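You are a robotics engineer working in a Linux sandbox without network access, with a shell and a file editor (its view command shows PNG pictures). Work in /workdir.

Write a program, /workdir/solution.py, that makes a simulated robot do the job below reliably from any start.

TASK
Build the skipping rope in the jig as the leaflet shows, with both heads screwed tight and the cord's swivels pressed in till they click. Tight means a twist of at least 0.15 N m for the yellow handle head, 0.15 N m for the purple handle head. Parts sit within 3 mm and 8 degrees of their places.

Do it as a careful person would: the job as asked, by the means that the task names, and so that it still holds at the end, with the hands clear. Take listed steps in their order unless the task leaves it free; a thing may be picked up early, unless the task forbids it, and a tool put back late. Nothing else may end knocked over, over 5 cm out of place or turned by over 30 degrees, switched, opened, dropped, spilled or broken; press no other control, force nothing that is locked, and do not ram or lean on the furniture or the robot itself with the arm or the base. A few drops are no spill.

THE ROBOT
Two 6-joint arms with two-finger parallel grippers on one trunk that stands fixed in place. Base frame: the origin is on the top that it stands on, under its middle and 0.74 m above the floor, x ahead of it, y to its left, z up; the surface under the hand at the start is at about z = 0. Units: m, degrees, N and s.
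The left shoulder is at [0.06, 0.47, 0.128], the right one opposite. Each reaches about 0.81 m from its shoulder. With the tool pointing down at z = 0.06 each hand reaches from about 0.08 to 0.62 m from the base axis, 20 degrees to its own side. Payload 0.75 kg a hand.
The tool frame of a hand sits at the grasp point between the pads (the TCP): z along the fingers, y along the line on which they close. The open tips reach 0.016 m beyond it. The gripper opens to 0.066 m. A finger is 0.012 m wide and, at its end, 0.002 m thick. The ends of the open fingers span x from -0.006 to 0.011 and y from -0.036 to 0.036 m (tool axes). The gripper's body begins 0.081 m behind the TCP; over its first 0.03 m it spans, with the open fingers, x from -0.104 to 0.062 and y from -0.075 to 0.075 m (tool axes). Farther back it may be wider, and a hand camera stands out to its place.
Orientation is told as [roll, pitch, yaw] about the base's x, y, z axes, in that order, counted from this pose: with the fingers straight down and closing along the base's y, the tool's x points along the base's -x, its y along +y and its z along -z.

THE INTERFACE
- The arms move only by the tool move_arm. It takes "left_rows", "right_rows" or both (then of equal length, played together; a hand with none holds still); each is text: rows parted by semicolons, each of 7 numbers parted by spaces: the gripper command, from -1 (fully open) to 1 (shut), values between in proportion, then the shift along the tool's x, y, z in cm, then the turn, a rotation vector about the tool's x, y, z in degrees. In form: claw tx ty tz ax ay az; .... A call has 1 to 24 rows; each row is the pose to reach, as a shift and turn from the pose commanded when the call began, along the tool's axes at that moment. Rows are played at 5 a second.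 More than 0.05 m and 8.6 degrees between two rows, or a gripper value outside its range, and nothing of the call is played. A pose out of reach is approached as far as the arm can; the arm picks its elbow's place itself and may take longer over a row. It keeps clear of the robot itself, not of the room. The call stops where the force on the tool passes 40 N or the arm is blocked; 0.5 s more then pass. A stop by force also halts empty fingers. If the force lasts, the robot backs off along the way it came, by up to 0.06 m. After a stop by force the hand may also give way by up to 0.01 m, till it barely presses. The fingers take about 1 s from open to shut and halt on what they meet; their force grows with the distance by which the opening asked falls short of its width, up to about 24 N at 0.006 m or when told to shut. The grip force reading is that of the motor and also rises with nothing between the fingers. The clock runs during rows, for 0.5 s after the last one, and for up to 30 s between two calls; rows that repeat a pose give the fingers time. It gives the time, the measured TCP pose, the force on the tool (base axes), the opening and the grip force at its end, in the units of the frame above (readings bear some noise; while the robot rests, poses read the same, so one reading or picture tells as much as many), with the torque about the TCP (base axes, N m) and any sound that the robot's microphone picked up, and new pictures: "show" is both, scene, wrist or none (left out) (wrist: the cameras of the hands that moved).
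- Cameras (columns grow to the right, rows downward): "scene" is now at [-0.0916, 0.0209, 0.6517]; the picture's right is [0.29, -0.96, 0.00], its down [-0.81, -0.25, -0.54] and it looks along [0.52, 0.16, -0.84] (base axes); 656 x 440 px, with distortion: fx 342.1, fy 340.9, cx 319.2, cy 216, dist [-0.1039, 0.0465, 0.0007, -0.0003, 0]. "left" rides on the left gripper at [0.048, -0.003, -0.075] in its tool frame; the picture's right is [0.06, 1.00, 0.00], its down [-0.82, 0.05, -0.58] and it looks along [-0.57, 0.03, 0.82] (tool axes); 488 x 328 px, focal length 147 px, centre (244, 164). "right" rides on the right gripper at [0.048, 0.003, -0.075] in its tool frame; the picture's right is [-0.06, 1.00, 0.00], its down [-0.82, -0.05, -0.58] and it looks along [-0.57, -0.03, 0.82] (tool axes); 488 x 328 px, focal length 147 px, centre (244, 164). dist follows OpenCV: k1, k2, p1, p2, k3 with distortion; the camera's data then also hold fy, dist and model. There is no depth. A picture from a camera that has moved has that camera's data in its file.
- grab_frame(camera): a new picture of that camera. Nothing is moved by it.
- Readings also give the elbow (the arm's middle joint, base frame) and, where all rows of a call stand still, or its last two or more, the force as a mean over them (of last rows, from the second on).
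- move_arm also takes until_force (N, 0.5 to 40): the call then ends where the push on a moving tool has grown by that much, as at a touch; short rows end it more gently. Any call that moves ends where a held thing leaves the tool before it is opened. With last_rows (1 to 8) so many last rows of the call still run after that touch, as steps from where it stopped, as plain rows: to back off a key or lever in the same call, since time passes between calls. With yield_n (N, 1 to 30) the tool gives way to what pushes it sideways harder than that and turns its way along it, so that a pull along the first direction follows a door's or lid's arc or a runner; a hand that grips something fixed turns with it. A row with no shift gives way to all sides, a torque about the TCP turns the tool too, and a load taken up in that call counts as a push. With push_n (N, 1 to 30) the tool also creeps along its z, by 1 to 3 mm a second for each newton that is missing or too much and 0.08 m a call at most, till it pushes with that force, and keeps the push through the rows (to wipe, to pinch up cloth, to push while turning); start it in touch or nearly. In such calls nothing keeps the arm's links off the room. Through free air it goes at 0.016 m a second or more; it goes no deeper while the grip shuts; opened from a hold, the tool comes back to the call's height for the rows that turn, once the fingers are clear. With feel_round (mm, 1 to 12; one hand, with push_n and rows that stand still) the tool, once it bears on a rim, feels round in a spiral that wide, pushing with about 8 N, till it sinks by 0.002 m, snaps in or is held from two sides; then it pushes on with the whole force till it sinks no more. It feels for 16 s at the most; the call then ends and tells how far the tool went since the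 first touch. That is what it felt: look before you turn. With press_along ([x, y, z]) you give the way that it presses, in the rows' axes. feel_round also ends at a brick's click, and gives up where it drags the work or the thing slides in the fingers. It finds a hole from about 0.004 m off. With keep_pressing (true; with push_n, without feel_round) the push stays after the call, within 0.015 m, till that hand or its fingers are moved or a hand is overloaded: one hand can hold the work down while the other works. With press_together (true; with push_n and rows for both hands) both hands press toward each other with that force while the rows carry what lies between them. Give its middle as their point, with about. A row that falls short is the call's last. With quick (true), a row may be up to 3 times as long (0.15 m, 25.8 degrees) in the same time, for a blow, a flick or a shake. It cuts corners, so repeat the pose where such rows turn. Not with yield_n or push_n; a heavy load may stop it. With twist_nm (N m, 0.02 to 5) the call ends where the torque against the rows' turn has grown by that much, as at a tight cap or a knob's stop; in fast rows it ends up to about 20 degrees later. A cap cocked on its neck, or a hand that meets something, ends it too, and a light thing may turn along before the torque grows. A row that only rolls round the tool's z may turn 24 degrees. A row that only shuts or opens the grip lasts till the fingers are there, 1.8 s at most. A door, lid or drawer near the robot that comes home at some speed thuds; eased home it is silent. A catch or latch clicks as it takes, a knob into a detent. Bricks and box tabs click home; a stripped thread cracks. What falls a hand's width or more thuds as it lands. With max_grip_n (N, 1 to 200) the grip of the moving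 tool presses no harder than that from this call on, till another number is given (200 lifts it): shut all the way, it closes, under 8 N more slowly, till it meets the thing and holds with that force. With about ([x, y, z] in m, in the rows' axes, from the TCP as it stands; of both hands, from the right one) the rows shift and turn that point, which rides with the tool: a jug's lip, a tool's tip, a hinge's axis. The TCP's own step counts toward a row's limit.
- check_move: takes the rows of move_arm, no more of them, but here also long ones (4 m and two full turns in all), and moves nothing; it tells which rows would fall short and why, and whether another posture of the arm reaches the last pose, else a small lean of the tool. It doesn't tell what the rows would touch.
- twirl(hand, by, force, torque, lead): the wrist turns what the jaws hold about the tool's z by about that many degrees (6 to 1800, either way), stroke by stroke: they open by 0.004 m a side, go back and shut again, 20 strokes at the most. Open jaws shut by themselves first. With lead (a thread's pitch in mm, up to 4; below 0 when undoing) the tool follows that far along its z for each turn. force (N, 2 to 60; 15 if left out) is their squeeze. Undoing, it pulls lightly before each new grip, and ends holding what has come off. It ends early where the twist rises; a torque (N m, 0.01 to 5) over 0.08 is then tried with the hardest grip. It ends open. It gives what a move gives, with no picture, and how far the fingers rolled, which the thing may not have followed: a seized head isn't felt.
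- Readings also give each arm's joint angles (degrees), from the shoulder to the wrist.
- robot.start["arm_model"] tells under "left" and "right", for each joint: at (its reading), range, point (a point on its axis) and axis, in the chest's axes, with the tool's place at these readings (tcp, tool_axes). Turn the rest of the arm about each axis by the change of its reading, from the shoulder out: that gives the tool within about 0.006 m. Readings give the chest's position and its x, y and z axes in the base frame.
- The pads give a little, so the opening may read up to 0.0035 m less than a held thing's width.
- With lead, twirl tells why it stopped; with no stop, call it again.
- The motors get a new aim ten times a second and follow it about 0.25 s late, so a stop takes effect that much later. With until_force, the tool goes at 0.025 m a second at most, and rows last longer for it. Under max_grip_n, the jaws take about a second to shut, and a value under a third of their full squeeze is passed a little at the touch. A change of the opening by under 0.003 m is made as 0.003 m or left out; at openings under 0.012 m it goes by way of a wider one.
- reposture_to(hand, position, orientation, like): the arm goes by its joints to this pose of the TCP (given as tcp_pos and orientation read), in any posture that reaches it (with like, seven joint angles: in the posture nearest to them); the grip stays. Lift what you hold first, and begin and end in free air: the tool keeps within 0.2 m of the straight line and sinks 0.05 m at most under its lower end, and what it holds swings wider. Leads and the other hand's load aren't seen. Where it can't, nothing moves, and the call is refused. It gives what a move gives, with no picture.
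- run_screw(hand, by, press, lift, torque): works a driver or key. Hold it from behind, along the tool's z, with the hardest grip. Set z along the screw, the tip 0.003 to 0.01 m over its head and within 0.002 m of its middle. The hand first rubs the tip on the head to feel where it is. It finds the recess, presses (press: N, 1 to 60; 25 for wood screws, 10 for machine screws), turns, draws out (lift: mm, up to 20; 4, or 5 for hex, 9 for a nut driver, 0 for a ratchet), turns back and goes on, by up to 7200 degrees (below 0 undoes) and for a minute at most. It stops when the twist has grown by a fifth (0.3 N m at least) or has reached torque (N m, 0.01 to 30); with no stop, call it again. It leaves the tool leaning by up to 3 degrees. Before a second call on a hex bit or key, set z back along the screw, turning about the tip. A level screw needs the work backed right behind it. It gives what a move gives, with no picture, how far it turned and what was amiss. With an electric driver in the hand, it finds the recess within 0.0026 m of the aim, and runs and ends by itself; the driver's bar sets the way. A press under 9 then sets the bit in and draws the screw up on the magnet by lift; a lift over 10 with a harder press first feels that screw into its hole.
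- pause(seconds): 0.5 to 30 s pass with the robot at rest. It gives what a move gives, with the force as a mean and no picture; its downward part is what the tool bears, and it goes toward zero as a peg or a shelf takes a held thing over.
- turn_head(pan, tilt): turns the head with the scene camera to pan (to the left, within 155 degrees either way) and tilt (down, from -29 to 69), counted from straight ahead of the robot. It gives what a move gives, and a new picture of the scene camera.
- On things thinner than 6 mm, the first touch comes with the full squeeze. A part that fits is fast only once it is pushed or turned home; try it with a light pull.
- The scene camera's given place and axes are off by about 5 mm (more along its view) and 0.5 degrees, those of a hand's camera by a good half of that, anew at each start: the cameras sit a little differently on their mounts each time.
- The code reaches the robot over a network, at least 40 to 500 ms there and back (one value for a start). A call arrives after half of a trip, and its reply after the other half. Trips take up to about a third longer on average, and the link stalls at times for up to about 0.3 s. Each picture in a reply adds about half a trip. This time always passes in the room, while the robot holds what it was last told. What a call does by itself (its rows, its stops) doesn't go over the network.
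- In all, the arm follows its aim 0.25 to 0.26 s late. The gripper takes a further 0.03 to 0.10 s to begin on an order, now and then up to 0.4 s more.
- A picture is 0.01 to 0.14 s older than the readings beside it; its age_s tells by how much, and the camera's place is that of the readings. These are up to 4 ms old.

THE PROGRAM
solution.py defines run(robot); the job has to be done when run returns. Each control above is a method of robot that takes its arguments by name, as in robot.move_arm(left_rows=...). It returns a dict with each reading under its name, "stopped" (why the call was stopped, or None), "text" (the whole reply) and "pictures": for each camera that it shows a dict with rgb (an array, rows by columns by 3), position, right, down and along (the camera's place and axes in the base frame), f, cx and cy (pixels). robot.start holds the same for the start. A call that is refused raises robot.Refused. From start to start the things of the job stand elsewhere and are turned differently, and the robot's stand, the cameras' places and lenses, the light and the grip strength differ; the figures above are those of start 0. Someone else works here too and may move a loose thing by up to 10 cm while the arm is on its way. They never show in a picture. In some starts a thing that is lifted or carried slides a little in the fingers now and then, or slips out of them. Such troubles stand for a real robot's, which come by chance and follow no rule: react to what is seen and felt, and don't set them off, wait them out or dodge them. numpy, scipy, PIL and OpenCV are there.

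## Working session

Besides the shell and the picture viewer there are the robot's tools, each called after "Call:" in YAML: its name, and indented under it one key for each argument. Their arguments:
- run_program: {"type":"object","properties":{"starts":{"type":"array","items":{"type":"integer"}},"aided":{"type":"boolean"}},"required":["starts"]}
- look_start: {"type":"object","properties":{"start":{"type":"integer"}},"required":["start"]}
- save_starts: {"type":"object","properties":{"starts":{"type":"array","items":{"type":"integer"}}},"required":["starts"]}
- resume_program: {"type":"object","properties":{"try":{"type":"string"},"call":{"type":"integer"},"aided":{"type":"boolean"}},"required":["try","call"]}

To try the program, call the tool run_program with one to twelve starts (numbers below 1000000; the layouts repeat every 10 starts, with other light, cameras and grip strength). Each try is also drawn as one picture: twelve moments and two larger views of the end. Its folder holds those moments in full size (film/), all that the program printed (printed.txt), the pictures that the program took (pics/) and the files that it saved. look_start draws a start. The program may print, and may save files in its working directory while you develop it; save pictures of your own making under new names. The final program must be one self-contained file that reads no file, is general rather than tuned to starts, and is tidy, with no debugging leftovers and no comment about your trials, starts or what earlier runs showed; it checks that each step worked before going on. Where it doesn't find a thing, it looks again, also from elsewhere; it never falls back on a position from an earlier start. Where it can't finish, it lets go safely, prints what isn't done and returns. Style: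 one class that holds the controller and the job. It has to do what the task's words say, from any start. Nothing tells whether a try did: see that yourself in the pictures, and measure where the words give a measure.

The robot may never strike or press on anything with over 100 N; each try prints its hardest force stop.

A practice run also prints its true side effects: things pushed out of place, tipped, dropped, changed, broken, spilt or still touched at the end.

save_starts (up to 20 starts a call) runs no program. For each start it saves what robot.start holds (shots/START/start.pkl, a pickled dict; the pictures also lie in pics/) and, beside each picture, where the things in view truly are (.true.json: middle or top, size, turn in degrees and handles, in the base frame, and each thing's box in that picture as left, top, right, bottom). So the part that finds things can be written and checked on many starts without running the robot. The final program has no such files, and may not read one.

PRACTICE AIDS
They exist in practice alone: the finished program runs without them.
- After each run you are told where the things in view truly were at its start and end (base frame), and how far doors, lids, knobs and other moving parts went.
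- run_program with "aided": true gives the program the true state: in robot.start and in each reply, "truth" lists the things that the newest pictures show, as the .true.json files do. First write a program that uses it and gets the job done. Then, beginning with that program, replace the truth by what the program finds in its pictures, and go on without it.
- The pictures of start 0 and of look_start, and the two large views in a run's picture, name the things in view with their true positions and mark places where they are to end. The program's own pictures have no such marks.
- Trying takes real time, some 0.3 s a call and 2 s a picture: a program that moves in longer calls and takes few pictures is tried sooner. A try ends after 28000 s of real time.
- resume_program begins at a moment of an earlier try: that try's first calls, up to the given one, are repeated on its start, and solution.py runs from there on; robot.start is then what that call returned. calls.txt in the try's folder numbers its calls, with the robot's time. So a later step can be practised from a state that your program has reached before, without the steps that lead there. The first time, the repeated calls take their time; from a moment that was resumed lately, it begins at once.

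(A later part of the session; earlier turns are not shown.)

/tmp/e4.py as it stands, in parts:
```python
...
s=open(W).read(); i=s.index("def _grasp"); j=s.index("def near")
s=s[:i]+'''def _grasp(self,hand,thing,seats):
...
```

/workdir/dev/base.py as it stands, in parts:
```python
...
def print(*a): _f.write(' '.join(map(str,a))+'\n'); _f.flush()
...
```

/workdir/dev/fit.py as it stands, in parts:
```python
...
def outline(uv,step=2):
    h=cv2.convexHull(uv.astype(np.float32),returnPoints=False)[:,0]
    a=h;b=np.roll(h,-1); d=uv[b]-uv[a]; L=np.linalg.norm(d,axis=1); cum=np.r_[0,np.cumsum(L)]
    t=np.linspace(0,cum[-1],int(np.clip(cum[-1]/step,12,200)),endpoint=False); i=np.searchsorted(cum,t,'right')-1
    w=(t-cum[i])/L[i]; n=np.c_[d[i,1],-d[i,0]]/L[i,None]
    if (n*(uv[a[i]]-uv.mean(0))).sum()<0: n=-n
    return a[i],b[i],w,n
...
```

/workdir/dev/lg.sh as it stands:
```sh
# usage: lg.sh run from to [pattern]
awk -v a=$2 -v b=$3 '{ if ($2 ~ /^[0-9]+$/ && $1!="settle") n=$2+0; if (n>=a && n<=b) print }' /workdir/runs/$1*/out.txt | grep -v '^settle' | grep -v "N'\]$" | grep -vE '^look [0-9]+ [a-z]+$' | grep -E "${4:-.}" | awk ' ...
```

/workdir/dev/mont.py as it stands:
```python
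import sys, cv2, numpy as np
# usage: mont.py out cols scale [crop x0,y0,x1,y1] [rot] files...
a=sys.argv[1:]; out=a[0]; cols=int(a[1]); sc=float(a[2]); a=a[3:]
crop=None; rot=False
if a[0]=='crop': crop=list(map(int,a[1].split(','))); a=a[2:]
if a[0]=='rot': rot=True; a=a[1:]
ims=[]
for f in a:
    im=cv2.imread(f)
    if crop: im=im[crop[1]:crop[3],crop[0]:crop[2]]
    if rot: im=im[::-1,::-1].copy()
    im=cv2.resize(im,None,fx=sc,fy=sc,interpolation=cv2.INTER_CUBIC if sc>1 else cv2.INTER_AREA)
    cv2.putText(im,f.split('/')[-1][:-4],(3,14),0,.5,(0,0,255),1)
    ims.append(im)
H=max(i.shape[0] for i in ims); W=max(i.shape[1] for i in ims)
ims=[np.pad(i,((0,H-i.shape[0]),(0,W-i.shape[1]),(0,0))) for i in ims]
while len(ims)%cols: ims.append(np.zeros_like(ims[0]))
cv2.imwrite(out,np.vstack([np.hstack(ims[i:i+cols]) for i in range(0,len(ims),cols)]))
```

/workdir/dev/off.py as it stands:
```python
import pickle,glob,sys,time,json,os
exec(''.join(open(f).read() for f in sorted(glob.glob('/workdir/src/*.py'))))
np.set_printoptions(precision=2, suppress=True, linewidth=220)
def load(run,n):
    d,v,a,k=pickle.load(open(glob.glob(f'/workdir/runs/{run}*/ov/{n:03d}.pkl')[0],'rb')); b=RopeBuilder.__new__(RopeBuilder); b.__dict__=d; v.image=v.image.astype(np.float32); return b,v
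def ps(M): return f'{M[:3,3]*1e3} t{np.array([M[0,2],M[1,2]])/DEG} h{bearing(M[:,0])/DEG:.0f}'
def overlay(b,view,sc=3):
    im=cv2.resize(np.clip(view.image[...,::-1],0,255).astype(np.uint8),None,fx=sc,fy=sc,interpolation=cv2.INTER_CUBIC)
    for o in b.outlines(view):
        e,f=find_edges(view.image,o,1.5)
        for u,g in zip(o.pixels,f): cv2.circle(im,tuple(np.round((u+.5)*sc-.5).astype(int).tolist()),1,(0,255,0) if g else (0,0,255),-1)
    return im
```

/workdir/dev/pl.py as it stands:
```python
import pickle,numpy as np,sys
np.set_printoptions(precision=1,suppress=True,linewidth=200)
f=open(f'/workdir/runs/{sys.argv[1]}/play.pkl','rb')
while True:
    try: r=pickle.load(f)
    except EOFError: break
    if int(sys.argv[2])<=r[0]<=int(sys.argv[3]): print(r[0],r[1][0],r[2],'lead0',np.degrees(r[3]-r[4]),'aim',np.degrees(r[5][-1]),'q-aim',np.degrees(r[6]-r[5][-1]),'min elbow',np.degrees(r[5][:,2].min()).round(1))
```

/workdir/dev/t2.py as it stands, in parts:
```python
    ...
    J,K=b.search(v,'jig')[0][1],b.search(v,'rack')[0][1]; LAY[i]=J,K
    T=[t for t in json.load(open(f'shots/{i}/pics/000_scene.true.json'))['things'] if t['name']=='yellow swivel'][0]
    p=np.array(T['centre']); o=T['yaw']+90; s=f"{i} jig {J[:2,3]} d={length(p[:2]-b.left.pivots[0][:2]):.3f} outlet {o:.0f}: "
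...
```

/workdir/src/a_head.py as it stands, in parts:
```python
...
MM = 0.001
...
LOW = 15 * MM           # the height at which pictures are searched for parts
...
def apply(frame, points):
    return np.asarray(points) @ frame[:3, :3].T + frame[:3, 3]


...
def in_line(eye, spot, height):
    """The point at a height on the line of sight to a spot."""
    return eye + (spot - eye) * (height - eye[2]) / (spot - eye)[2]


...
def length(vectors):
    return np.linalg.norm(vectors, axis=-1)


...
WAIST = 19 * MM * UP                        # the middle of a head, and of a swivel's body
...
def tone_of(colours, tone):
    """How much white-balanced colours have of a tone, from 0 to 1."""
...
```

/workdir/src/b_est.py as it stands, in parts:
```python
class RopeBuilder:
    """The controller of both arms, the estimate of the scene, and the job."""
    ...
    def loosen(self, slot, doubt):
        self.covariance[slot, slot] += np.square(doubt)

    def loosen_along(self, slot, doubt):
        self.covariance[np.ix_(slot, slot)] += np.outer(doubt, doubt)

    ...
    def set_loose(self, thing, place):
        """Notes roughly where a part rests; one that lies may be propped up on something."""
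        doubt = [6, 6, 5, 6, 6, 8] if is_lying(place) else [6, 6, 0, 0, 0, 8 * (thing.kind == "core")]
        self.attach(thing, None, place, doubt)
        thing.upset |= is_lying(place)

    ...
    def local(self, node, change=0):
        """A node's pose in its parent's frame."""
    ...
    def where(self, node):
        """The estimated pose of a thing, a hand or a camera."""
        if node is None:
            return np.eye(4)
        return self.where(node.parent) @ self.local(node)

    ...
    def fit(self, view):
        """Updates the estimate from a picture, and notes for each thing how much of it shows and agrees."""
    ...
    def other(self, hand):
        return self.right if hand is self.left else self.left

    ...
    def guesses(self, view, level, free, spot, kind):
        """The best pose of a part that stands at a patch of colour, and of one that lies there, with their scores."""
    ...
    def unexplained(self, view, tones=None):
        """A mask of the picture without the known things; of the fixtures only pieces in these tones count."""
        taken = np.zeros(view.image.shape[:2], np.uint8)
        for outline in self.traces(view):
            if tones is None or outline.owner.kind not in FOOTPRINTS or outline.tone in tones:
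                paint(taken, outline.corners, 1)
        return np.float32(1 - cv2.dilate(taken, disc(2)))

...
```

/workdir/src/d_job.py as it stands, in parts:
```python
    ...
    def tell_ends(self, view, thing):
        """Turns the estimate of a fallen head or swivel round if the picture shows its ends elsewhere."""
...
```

```bash
cd /workdir && W=150 sh dev/lg.sh 026_start78 130 365 'DROP|SETBACK|seen|UNSEEN|grasp|true|put_down|hovering|^dip|ends' | tail -n 16; echo; W=170 sh dev/lg.sh 026_start71 125 150 'DROP|SETBACK'; python3 dev/pl.py 026_start71 143 146 | cut -c1-150
```

```text
ends 198 yellow head ok [47.7 44.2]
DROP 201 yellow head [171.8 239.6 85.6] t[-1. 0.2] h161
SETBACK 202 the yellow head has slipped out of the fingers ['screw_head', 'enter', 'travel', 'route', 'follow', 'play', 'set_jaws', 'play', 'play', 'p
grasp 211 yellow head mid [169.9 177.2 19. ] axis [ 0. 0. 10.] left w46 lean-0 head-120 0s
true [0.158, 0.17, 0.015] yaw -32.0 tilt 90
ends 216 yellow head ok [125.8 117. ]
grasp 218 yellow head mid [168.5 178.4 19. ] axis [ 0. 0. 10.] left w46 lean-0 head-120 0s
true [0.158, 0.17, 0.015] yaw -32.0 tilt 90
ends 222 yellow head ok [64.1 67.8]
hovering yellow head [-0.1 0.3 6. ] at [299.1 193.8 150.7]
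dip 10.0 sunk 5.3 in 8 [-0.7 0.1 5.8]
dip 3.0 sunk -0.1 in 1 [ 0.7 -0.4 5.7]
hovering yellow head [-0.4 0.3 5.6] at [298.7 193.9 150.3]
dip 9.6 sunk 6.0 in 10 [-1.6 1.3 8.5]
dip 3.0 sunk 1.2 in 5 [-0.2 1. 4.5]
SETBACK 362 the yellow head does not get tight ['screw_head']

DROP 144 yellow core [243.3 48.1 140.9] t[29.6 -7.1] h167
SETBACK 145 row 1 steps farther than a row can; nothing moved ['set_core', 'enter', 'travel', 'route', 'follow', 'play', 'play', 'play', 'call', 'call', '_answer']
143 l play lead0 [-0.1 -0.8 -0.4  0.4  0.2 -0.3] aim [79.1 17.9 88.  -9.4 39.9 17.4] q-aim [ 0.1  0.7  0.3 -0.1 -0.2  0.4] min elbow 88.0
144 l play lead0 [-0.1 -0.6 -0.3  0.2  0.2 -0.3] aim [ 78.1  12.3  97.  -33.3  58.   80.1] q-aim [ 0.4  0.1 -0.6  0.1 -0.2 -0.1] min elbow 88.9
145 l play lead0 [-0.4 -0.1  0.6 -0.1  0.2  0.1] aim [ 78.5  12.5  96.5 -33.2  57.8  80. ] q-aim [-0.  -0.1 -0.4  0.3  0.3 -0.6] min elbow 96.5
```

```bash
cd /workdir && W=130 sh dev/lg.sh 026_start74 550 1015 'STEP|DROP|SETBACK|UNSEEN|grasp|put_down|hovering|^dip|ends' | head -n 34
```

```text
DROP 566 purple swivel [330.6 -25.9 154.4] t[41.4 8.1] h-169
SETBACK 567 the purple swivel has slipped out of the fingers ['press_swivel', 'travel', 'route', 'follow', 'play', 'set_jaws', 'pl
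grasp 572 purple swivel mid [364.7 -43.1 11.3] axis [-5.2 8.4 1.5] right w30 lean-22 head-239 0s
ends 577 purple swivel 0
grasp 579 purple swivel mid [366.3 -43.1 9.6] axis [-4.3 8.7 2.3] right w30 lean17 head-63 0s
ends 597 purple swivel 0
put_down 598 purple swivel -60
ends 611 purple swivel 44
grasp 613 purple swivel mid [427.3 -98.6 13.3] axis [ 4.3 -9. 1. ] right w30 lean-34 head-64 0s
ends 618 purple swivel 0
grasp 620 purple swivel mid [ 419.5 -101.3 9.9] axis [ 9.5 -2.9 -0.5] right w30 lean-33 head-18 0s
ends 623 purple swivel 0
grasp 625 purple swivel mid [ 420.1 -101.9 11.1] axis [ 9.5 -3. -0.9] right w30 lean-35 head-18 0s
ends 629 purple swivel 16
hovering purple swivel [-0.2 -1.2 7.9] at [340.4 91.5 180.3]
dip 12.9 sunk 8.3 in 17 [0.3 1.6 4.7]
hovering purple swivel [-0.4 -1.1 8. ] at [340.2 91.6 180.4]
dip 13.0 sunk 8.5 in 21 [0.7 1.5 5.8]
hovering purple swivel [-0. -0.7 6.3] at [342. 92.3 178.8]
dip 11.3 sunk 6.4 in 14 [ 0.3 1.8 10.3]
hovering purple swivel [ 0. -1.1 8. ] at [339.5 91.5 180.4]
dip 13.0 sunk 7.9 in 15 [-0.8 -2.6 5.3]
hovering purple swivel [-0. -0.8 4.7] at [343.3 92.5 177.2]
dip 9.7 sunk 5.0 in 9 [-0.4 -0.8 5.4]
hovering purple swivel [-0.2 -0.4 5.1] at [338. 91.9 177.5]
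dip 10.1 sunk 4.9 in 11 [1.2 1.2 5.3]
SETBACK 1000 practice limit ['press_swivel', 'enter', 'hover', 'hover', 'settle', 'settle', 'nudge', 'play', 'play', 'play', 'call
put_down 1000 purple swivel 66
ends 1012 purple swivel 0
```

```bash
cd /workdir && export OMP_NUM_THREADS=1; A=$(grep -B3 -m1 'hovering purple swivel' runs/026_start74/out.txt | awk '/^look/{print $2}' | uniq | tail -n 2); grep -B3 -m1 'hovering purple swivel' runs/026_start74/out.txt; python3 dev/zoom.py 026_start74 'purple swivel' 12 629 $A; cp v/z.png v/z1.png; ls runs/026_start78/ov | grep -E '^2[012].*pkl' | tr '\n' ' '; python3 dev/zoom.py 026_start78 'yellow head' 19 216 222 $(grep -B3 -m1 'hovering yellow head' runs/026_start78/out.txt | awk '/^look/{print $2}' | uniq | tail -n 1); python3 dev/mont.py v/z2.png 1 1 v/z1.png v/z.png; grep -E '^look (216|222)' runs/026_start78/out.txt; grep -E '^221 ' runs/026_start78/rc.txt
```

```text
look 691 right HELD 0.6 [19.1 -0.6 19.2] t[-52.4 2.7] h-154
look 691 right HELD 0.6 [19.4 -0.5 19.4] t[-51.7 2.7] h-156
look 692 left HELD 0.6 [19.3 -0.6 19.6] t[-51.7 2.7] h-156
hovering purple swivel [-0.2 -1.2 7.9] at [340.4 91.5 180.3]
205.pkl 209.pkl 215.pkl 216.pkl 222.pkl look 216 left
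look 216 left yhea:0.5
look 222 left yhea:0.2 HELD 0.2 [-0.2 -0.8 22.5] t[0. 0.1] h60
look 222 left yhea:0.2 HELD 0.2 [-0.2 -0.8 22.5] t[0. 0.1] h60
look 222 left yhea:0.2 HELD 0.2 [-0.2 -0.8 22.5] t[0. 0.1] h60
look 222 left yhea:0.3 HELD 0.3 [-3.9 -1. 26.7] t[ 0.7 -1. ] h60
look 222 left yhea:0.2 HELD 0.2 [-0.2 -0.8 22.5] t[0. 0.1] h60
221 383.5 move_arm left {'max_grip_n': 200} [0.163, 0.1808, 0.0213] F[0.1, -1.3, 2.2] M[0.03, 0.02, -0.01] w0.0309 g32.8 
```

View /workdir/v/z2.png

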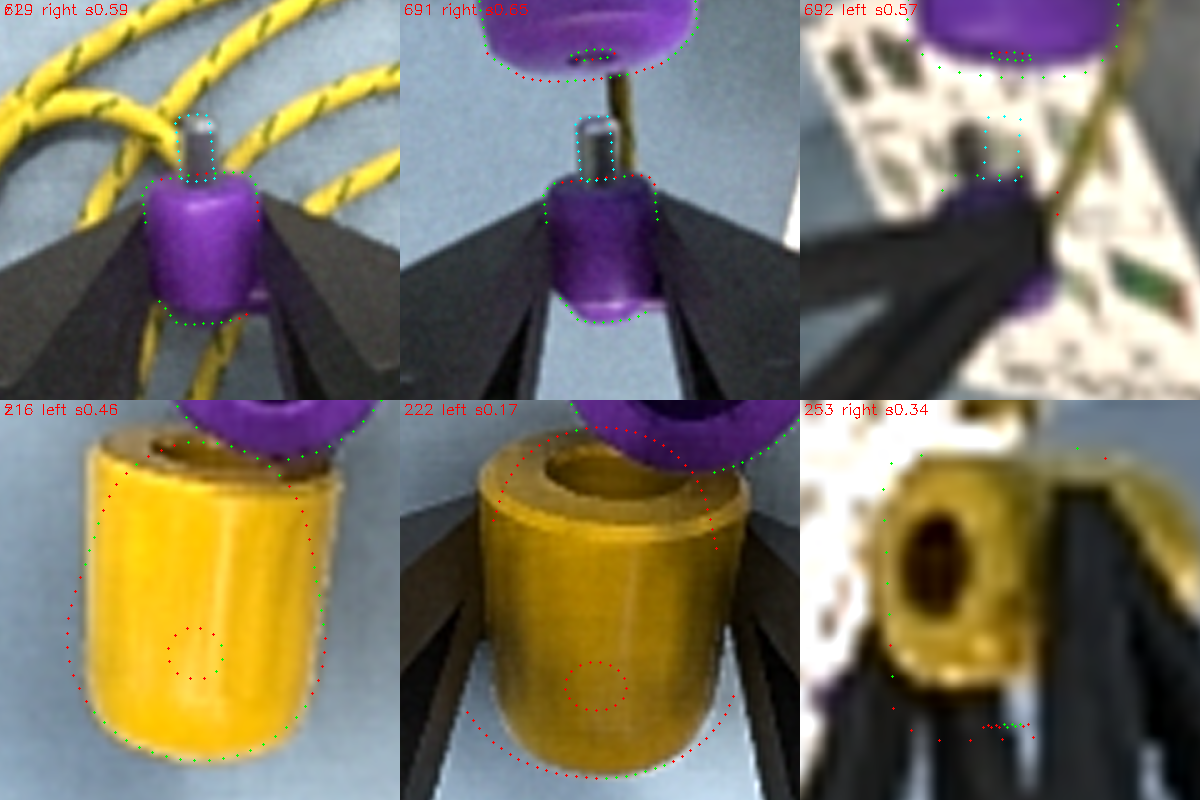

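```bash
cd /workdir && export OMP_NUM_THREADS=1; cat > /tmp/q2.py <<'E'
exec(open('/workdir/dev/off.py').read())
old=RopeBuilder.hides
def new(other,outline): return old(other,outline) or (other.tone=='dark' and outline.owner.parent is other.owner)
def free(run,n,name):
    out=[]
    for f in (old,new):
        RopeBuilder.hides=staticmethod(f)
        b,v=load(run,n); s=b.swivels[name]; p0=b.local(s)
        sight=apply(p0,WAIST)-b.local(s.parent.camera)[:3,3]; sight/=length(sight)
        b.loosen(s.slot[:3],1*MM); b.loosen_along(s.slot[:3],6*MM*sight); b.fit(v)
        out.append(f'{(b.local(s)[:3,3]-p0[:3,3])@sight*1e3:5.1f} sd{np.sqrt(sight@b.covariance[np.ix_(s.slot[:3],s.slot[:3])]@sight)*1e3:.1f} s{s.support:.2f} sh{s.shown:.2f}')
    print(run[-2:],n,name[0],' | '.join(out))
for run in sorted(glob.glob('/workdir/runs/024*'))+['/workdir/runs/026_start74']:
  L=open(run+'/out.txt').read().split('\n')
  for name,cam in (('purple','right'),('yellow','left')):
    j=next(k for k,l in enumerate(L) if l.startswith(f'hovering {name} swivel')); n=next(int(l.split()[1]) for l in L[j::-1] if l.startswith('look') and cam in l)
    free(run.split('/')[-1],n,name)
E
python3 /tmp/q2.py | sort -k3,3
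```

```text
60 965 p   0.4 sd1.6 s0.75 sh0.65 |   0.4 sd1.6 s0.75 sh0.65
61 998 p   1.2 sd1.7 s0.80 sh0.57 |   1.2 sd1.7 s0.80 sh0.57
62 940 p  -0.0 sd1.7 s0.77 sh0.56 |  -0.0 sd1.7 s0.77 sh0.56
63 982 p   0.4 sd1.7 s0.81 sh0.60 |   0.4 sd1.7 s0.81 sh0.60
64 1047 p   3.6 sd1.7 s0.88 sh0.67 |   3.6 sd1.7 s0.88 sh0.67
65 932 p   2.7 sd1.9 s0.83 sh0.62 |   2.7 sd1.9 s0.83 sh0.62
66 1066 p  -0.2 sd1.8 s0.66 sh0.56 |  -0.2 sd1.8 s0.66 sh0.56
67 978 p   0.9 sd1.8 s0.83 sh0.59 |   0.9 sd1.8 s0.83 sh0.59
68 1115 p   0.6 sd1.6 s0.75 sh0.44 |   0.6 sd1.6 s0.75 sh0.44
69 939 p   1.2 sd1.7 s0.65 sh0.57 |   1.2 sd1.7 s0.65 sh0.57
74 691 p   2.0 sd1.8 s0.67 sh0.65 |   2.0 sd1.8 s0.67 sh0.65
60 882 y   2.2 sd1.6 s0.80 sh0.46 |   2.2 sd1.6 s0.80 sh0.46
61 893 y   3.9 sd3.1 s0.84 sh0.32 |   3.9 sd3.1 s0.84 sh0.32
62 873 y   0.2 sd1.7 s0.75 sh0.35 |   0.2 sd1.7 s0.75 sh0.35
63 897 y   1.6 sd1.6 s0.88 sh0.60 |   1.6 sd1.6 s0.88 sh0.60
64 929 y   1.4 sd1.7 s0.88 sh0.63 |   1.4 sd1.7 s0.88 sh0.63
65 850 y   2.6 sd1.7 s0.97 sh0.64 |   2.6 sd1.7 s0.97 sh0.64
66 944 y   1.1 sd1.6 s0.94 sh0.62 |   1.1 sd1.6 s0.94 sh0.62
67 867 y   2.6 sd1.8 s0.63 sh0.54 |   2.6 sd1.8 s0.63 sh0.54
68 1046 y   1.2 sd1.7 s0.81 sh0.58 |   1.2 sd1.7 s0.81 sh0.58
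69 868 y   1.3 sd1.8 s0.83 sh0.37 |   1.3 sd1.8 s0.83 sh0.37
74 505 y  -0.1 sd2.0 s0.90 sh0.57 |  -0.1 sd2.0 s0.90 sh0.57
```

```bash
cd /workdir && awk '$1=="look" && $2>=629 && $2<=700' runs/026_start74/out.txt | awk '{k=$2; if (k!=p && last) print last; last=$0; p=k} END {print last}' | cut -c1-100; awk '$1=="look" && $2>=960 && $2<=1000' runs/026_start74/out.txt | tail -n 1; cat > /tmp/q3.py <<'E'
exec(open('/workdir/dev/off.py').read())
b,v=load('026_start74',629); s=b.swivels['purple']; print('rest',ps(s.rest))
b,v=load('026_start78',216); h=b.heads['yellow']; h.found=False
level = cv2.medianBlur(tone_of(v.image, 'yellow'), 3); free=b.unexplained(v,['yellow']); eye=b.where(v.camera)[:3,3]
st=b.state.copy(),b.covariance.copy()
for sc,p in b.guesses(v,level,free,in_line(eye,apply(b.where(h),WAIST),LOW),'head'):
    b.state,b.covariance=st[0].copy(),st[1].copy(); b.set_loose(h,p); b.fit(v); s0=h.support; b.tell_ends(v,h); print(round(sc,3),ps(p),round(s0,2),round(h.support,2),ps(b.where(h)))
E
OMP_NUM_THREADS=1 python3 /tmp/q3.py
```

```text
look 629 right HELD 0.6 [19. -0.8 20.3] t[-50.4 2.9] h-159
look 640 right HELD 0.6 [19. -0.7 20.2] t[-50.9 2.9] h-159
look 641 left pswi:0.4 HELD 0.4 [19.1 -0.7 20.1] t[-50.9 3. ] h-159
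look 645 right HELD 0.6 [19.2 -0.6 19.9] t[-51.1 2.7] h-158
look 646 left HELD 0.7 [19.2 -0.6 19.8] t[-51.1 2.8] h-158
look 661 right HELD 0.6 [19.3 -0.5 19.7] t[-51.3 2.7] h-158
look 662 left pswi:0.3 HELD 0.3 [19.3 -0.6 19.6] t[-51.3 2.7] h-158
look 675 right HELD 0.5 [19.3 -0.6 19.6] t[-51.5 2.7] h-157
look 676 left pswi:0.4 HELD 0.4 [19.3 -0.6 19.6] t[-51.5 2.7] h-157
look 691 right HELD 0.6 [19.4 -0.5 19.4] t[-51.7 2.7] h-156
look 692 left HELD 0.6 [19.3 -0.6 19.6] t[-51.7 2.7] h-156
look 991 left phea:0.5 pswi:0.1 HELD 0.1 [19.2 -0.6 19.6] t[-52.5 2.5] h-156
rest [16.24 -0.88 19.17] t[-49.59  -0.11] h-160
0.959 [168.83 178.67   0.  ] t[0. 0.] h0 0.46 0.46 [168.51 178.43   0.  ] t[0. 0.] h0
0.955 [178.08 193.14  15.7 ] t[-28.65 -49.62] h-120 0.85 0.85 [178.21 193.04  13.31] t[-30.19 -48.53] h-146
```

```bash
cd /workdir && W=125 sh dev/lg.sh 026_start75 330 640 'STEP|DROP|SETBACK|grasp|true|put_down|hovering|^dip' | sed 's/yellow swivel//' | awk '/^true/{printf " %s", $0; next} {printf "\n%s", $0}' | head -n 24; echo; W=125 sh dev/lg.sh 026_start77 300 540 'STEP|DROP|SETBACK|grasp|true|put_down|hovering|^dip' | sed 's/yellow swivel//' | awk '/^true/{printf " %s", $0; next} {printf "\n%s", $0}' | head -n 22
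```

```text
STEP 330  on yellow head
DROP 358  [348.5 -52.8 153.5] t[ 33.7 -25.2] h144
SETBACK 359 the  has slipped out of the fingers ['press_swivel', 'travel', 'route', 'follow', 'play', 'set_jaws'
grasp 368  mid [ 323.6 -107.4 8.1] axis [-3. -9.5 -0.6] left w44 lean45 head-130 3s true [0.321, -0.11, 0.009] yaw -70.0 tilt 90
grasp 380  mid [ 323.3 -107.1 9. ] axis [-3.4 -9.4 0.1] left w44 lean45 head-130 3s true [0.321, -0.11, 0.009] yaw -70.0 tilt 90
grasp 392  mid [ 323.6 -107.2 8.7] axis [-3.6 -9.3 0.1] left w44 lean45 head-130 4s true [0.321, -0.11, 0.009] yaw -70.0 tilt 90
grasp 404  mid [ 324.1 -107.5 8. ] axis [-3.1 -9.5 -0.5] left w44 lean45 head-130 4s true [0.321, -0.11, 0.009] yaw -70.0 tilt 90
grasp 416  mid [ 324.4 -107.5 8. ] axis [-3.1 -9.5 -0.5] left w44 lean45 head-130 4s true [0.321, -0.11, 0.009] yaw -70.0 tilt 90
grasp 428  mid [ 324.6 -107.4 7.9] axis [-2.9 -9.6 -0.4] left w44 lean45 head-130 4s true [0.321, -0.11, 0.009] yaw -70.0 tilt 90
grasp 440  mid [ 324. -107.1 8.6] axis [-3.5 -9.4 0. ] left w44 lean45 head-130 4s true [0.321, -0.11, 0.009] yaw -70.0 tilt 90
grasp 452  mid [ 324.4 -107.2 8.8] axis [-3.4 -9.4 0.1] left w44 lean45 head-130 3s true [0.321, -0.11, 0.009] yaw -70.0 tilt 90
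grasp 464  mid [ 324.7 -107.4 8.1] axis [-3. -9.5 -0.5] left w44 lean45 head-130 4s true [0.321, -0.11, 0.009] yaw -70.0 tilt 90
grasp 476  mid [ 327.5 -114.9 7.2] axis [-4.5 8.9 0.1] left w44 lean45 head-130 4s true [0.321, -0.11, 0.009] yaw -70.0 tilt 90
grasp 488  mid [ 325.2 -107.4 7.9] axis [-2.9 -9.6 -0.4] left w44 lean45 head-130 4s true [0.321, -0.11, 0.009] yaw -70.0 tilt 90
grasp 500  mid [ 325.4 -107.4 8. ] axis [-2.9 -9.6 -0.4] left w44 lean45 head-130 4s true [0.321, -0.11, 0.009] yaw -70.0 tilt 90
grasp 512  mid [ 325.2 -107.4 8.2] axis [-3.1 -9.5 -0.4] left w44 lean45 head-130 4s true [0.321, -0.11, 0.009] yaw -70.0 tilt 90
grasp 523  mid [ 308.6 -115.7 8.5] axis [9.4 3.5 0.1] right w44 lean-0 head-160 5s true [0.321, -0.11, 0.009] yaw -70.0 tilt 90
grasp 533  mid [ 323.7 -110.9 9.2] axis [-9.3 -3.7 0.1] left w44 lean45 head-130 4s true [0.321, -0.11, 0.009] yaw -70.0 tilt 90
grasp 541  mid [ 306.5 -120.7 8.3] axis [9.5 3.1 0.2] None 5s true [0.321, -0.11, 0.009] yaw -70.0 tilt 90
SETBACK 541 there is no way to take hold of the  ['press_swivel', 'fetch', 'grasp', '_grasp', 'choose_grasp']
grasp 585  mid [ 325.6 -107.6 8.2] axis [-3. -9.5 -0.5] left w44 lean45 head-130 3s true [0.321, -0.11, 0.009] yaw -70.0 tilt 90
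grasp 597  mid [ 325.6 -107.6 7.9] axis [-3.1 -9.5 -0.4] left w44 lean45 head-130 4s true [0.321, -0.11, 0.009] yaw -70.0 tilt 90
grasp 609  mid [ 325.9 -107.7 7.9] axis [-3.3 -9.4 -0.6] left w44 lean45 head-130 3s true [0.321, -0.11, 0.009] yaw -70.0 tilt 90


STEP 311  on yellow head
DROP 329  [364.3 14.8 196.9] t[ 24.6 -15.6] h148
SETBACK 330 the  has slipped out of the fingers ['press_swivel', 'travel', 'route', 'follow', 'play', 'set_jaws'
grasp 344  mid [311.7 -34.2 9.1] axis [ 3.1 -9.5 0.3] left w44 lean-0 head-70 3s true [0.309, -0.032, 0.011] yaw 3.0 tilt 76
grasp 354  mid [312.2 -30.7 8. ] axis [ 5.3 -8.5 -0. ] left w44 lean-0 head-60 3s true [0.309, -0.032, 0.011] yaw 3.0 tilt 76
grasp 366  mid [313.3 -31.3 7.5] axis [ 5.2 -8.5 -0.3] left w44 lean-0 head-60 3s true [0.309, -0.032, 0.011] yaw 3.0 tilt 76
grasp 378  mid [313.2 -31.3 7.7] axis [ 5.5 -8.3 -0.1] left w44 lean-0 head-60 3s true [0.309, -0.032, 0.011] yaw 3.0 tilt 76
grasp 390  mid [313.5 -31.6 7.7] axis [ 5.4 -8.4 -0.3] left w44 lean-0 head-60 3s true [0.309, -0.032, 0.011] yaw 3.0 tilt 76
grasp 402  mid [313.6 -31. 8. ] axis [ 5.3 -8.5 -0.1] left w44 lean-0 head-60 3s true [0.309, -0.032, 0.011] yaw 3.0 tilt 76
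grasp 419  mid [313.2 -35.2 9.3] axis [ 3. -9.5 0.3] left w44 lean-0 head-70 3s true [0.309, -0.032, 0.011] yaw 3.0 tilt 76
grasp 429  mid [314.6 -31.7 7.5] axis [ 5.1 -8.6 -0.4] left w44 lean-0 head-60 3s true [0.309, -0.032, 0.011] yaw 3.0 tilt 76
grasp 441  mid [314.3 -32. 7.6] axis [ 5.4 -8.4 -0.3] left w44 lean-0 head-60 3s true [0.309, -0.032, 0.011] yaw 3.0 tilt 76
grasp 453  mid [316.1 -31.7 8.8] axis [ 2.6 -9.7 -0. ] left w44 lean-0 head-80 3s true [0.309, -0.032, 0.011] yaw 3.0 tilt 76
grasp 465  mid [315.7 -31.5 8.4] axis [ 2.7 -9.6 -0.1] left w44 lean-0 head-80 3s true [0.309, -0.032, 0.011] yaw 3.0 tilt 76
grasp 477  mid [316.3 -31.4 8.7] axis [ 2.7 -9.6 0.1] left w44 lean-0 head-70 3s true [0.309, -0.032, 0.011] yaw 3.0 tilt 76
grasp 489  mid [315.7 -31.8 8.7] axis [ 2.9 -9.6 0.1] left w44 lean-0 head-70 3s true [0.309, -0.032, 0.011] yaw 3.0 tilt 76
grasp 501  mid [318.2 -43.9 8.4] axis [-5. 8.7 -0.2] left w30 lean31 head-60 0s true [0.309, -0.032, 0.011] yaw 3.0 tilt 76
grasp 513  mid [315. -31.8 7.6] axis [ 5.2 -8.5 -0.3] left w44 lean-0 head-60 3s true [0.309, -0.032, 0.011] yaw 3.0 tilt 76
grasp 530  mid [314.8 -39.6 8.8] axis [ 3. -9.5 -0.1] left w44 lean-0 head-70 3s true [0.309, -0.032, 0.011] yaw 3.0 tilt 76
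SETBACK 533 the  could not be picked up ['press_swivel', 'fetch']
```

```bash
cd /workdir && awk '$1>=369 && $1<=392' runs/026_start75/rc.txt | cut -c1-110 | head -n 6; sed -n '/^grasp 380/,/^grasp 404/p' runs/026_start75/out.txt | cut -c1-120 | head -n 14; sed -n '/^grasp 366/,/^grasp 378/p' runs/026_start77/out.txt | cut -c1-120
```

```text
369 554.7 move_arm left {'max_grip_n': 200} [0.2319, 0.5956, 0.2349] F[0.1, 1.1, 0.8] M[0.02, 0.03, 0.01] w0.0
370 560.1 move_arm left {} [0.2943, 0.2499, 0.2046] F[-0.5, 1.2, -0.7] M[0.05, 0.06, -0.04] w0.044 g0.1 
371 565.2 move_arm left {} [0.3568, -0.0707, 0.116] F[0.0, 0.0, 0.8] M[0.06, 0.0, -0.04] w0.044 g0.0 
372 566.7 move_arm left {} [0.3537, -0.0692, 0.0525] F[1.4, -0.9, 1.2] M[0.04, -0.01, -0.04] w0.044 g0.1 
375 572.5 move_arm left {} [0.3559, -0.069, 0.1895] F[-3.0, 3.0, -1.6] M[-0.03, -0.02, 0.05] w0.044 g0.0 
376 577.9 move_arm left {} [0.2912, 0.2662, 0.2143] F[1.4, -1.3, 1.1] M[-0.08, -0.02, -0.01] w0.044 g0.1 
grasp 380 yellow swivel mid [ 323.3 -107.1 9. ] axis [-3.4 -9.4 0.1] left w44 lean45 head-130 3s
true [0.321, -0.11, 0.009] yaw -70.0 tilt 90
look 385 left yswi:0.2
missing ['yellow swivel'] finds [] 0
look 386 left
missing ['yellow swivel'] finds [] 0
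look 390 scene
missing ['yellow swivel'] finds [('yellow swivel', [329.0, -93.0], 90)] 1
look 390 scene
grasp 392 yellow swivel mid [ 323.6 -107.2 8.7] axis [-3.6 -9.3 0.1] left w44 lean45 head-130 4s
true [0.321, -0.11, 0.009] yaw -70.0 tilt 90
look 397 left yswi:0.2
missing ['yellow swivel'] finds [] 0
look 398 left
grasp 366 yellow swivel mid [313.3 -31.3 7.5] axis [ 5.2 -8.5 -0.3] left w44 lean-0 head-60 3s
true [0.309, -0.032, 0.011] yaw 3.0 tilt 76
look 371 left yswi:0.4
missing ['yellow swivel'] finds [] 0
look 372 left
missing ['yellow swivel'] finds [] 0
look 376 scene
missing ['yellow swivel'] finds [('yellow swivel', [306.0, -20.0], 90)] 1
look 376 scene
grasp 378 yellow swivel mid [313.2 -31.3 7.7] axis [ 5.5 -8.3 -0.1] left w44 lean-0 head-60 3s
```

```bash
cd /workdir && export OMP_NUM_THREADS=1; python3 dev/zoom.py 026_start75 'yellow swivel' 19 385 390 397; cp v/z.png v/z1.png; python3 dev/zoom.py 026_start77 'yellow swivel' 19 371 376 383; python3 dev/mont.py v/z2.png 1 0.8 v/z1.png v/z.png; cat > /tmp/q3.py <<'E'
exec(open('/workdir/dev/off.py').read())
for run,n in (('026_start75',385),('026_start77',371)):
  b,v=load(run,n); h=b.swivels['yellow']; h.found=False
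  level = cv2.medianBlur(tone_of(v.image, 'yellow'), 3); level = np.where(b.unexplained(v, ["wood"]), level, np.maximum(2.5 * level - 1.5, 0)); free=b.unexplained(v,['yellow']); eye=b.where(v.camera)[:3,3]
  st=b.state.copy(),b.covariance.copy()
  for sc,p in b.guesses(v,level,free,in_line(eye,apply(b.where(h),WAIST),LOW),'swivel'):
    b.state,b.covariance=st[0].copy(),st[1].copy(); b.set_loose(h,p); b.fit(v); s0=h.support; b.tell_ends(v,h); print(round(sc,3),ps(p),round(s0,2),round(h.support,2),ps(b.where(h)))
E
python3 /tmp/q3.py
```

```text
0.807 [ 329.57 -105.82    8.45] t[-49.62 -28.65] h-150 0.59 0.59 [ 327.35 -107.54    9.23] t[-53.02 -21.71] h-74
0.795 [308.46 -55.65   8.45] t[14.83 55.34] h75 0.42 0.42 [317.56 -17.76  11.5 ] t[-13.41 -55.69] h157
```

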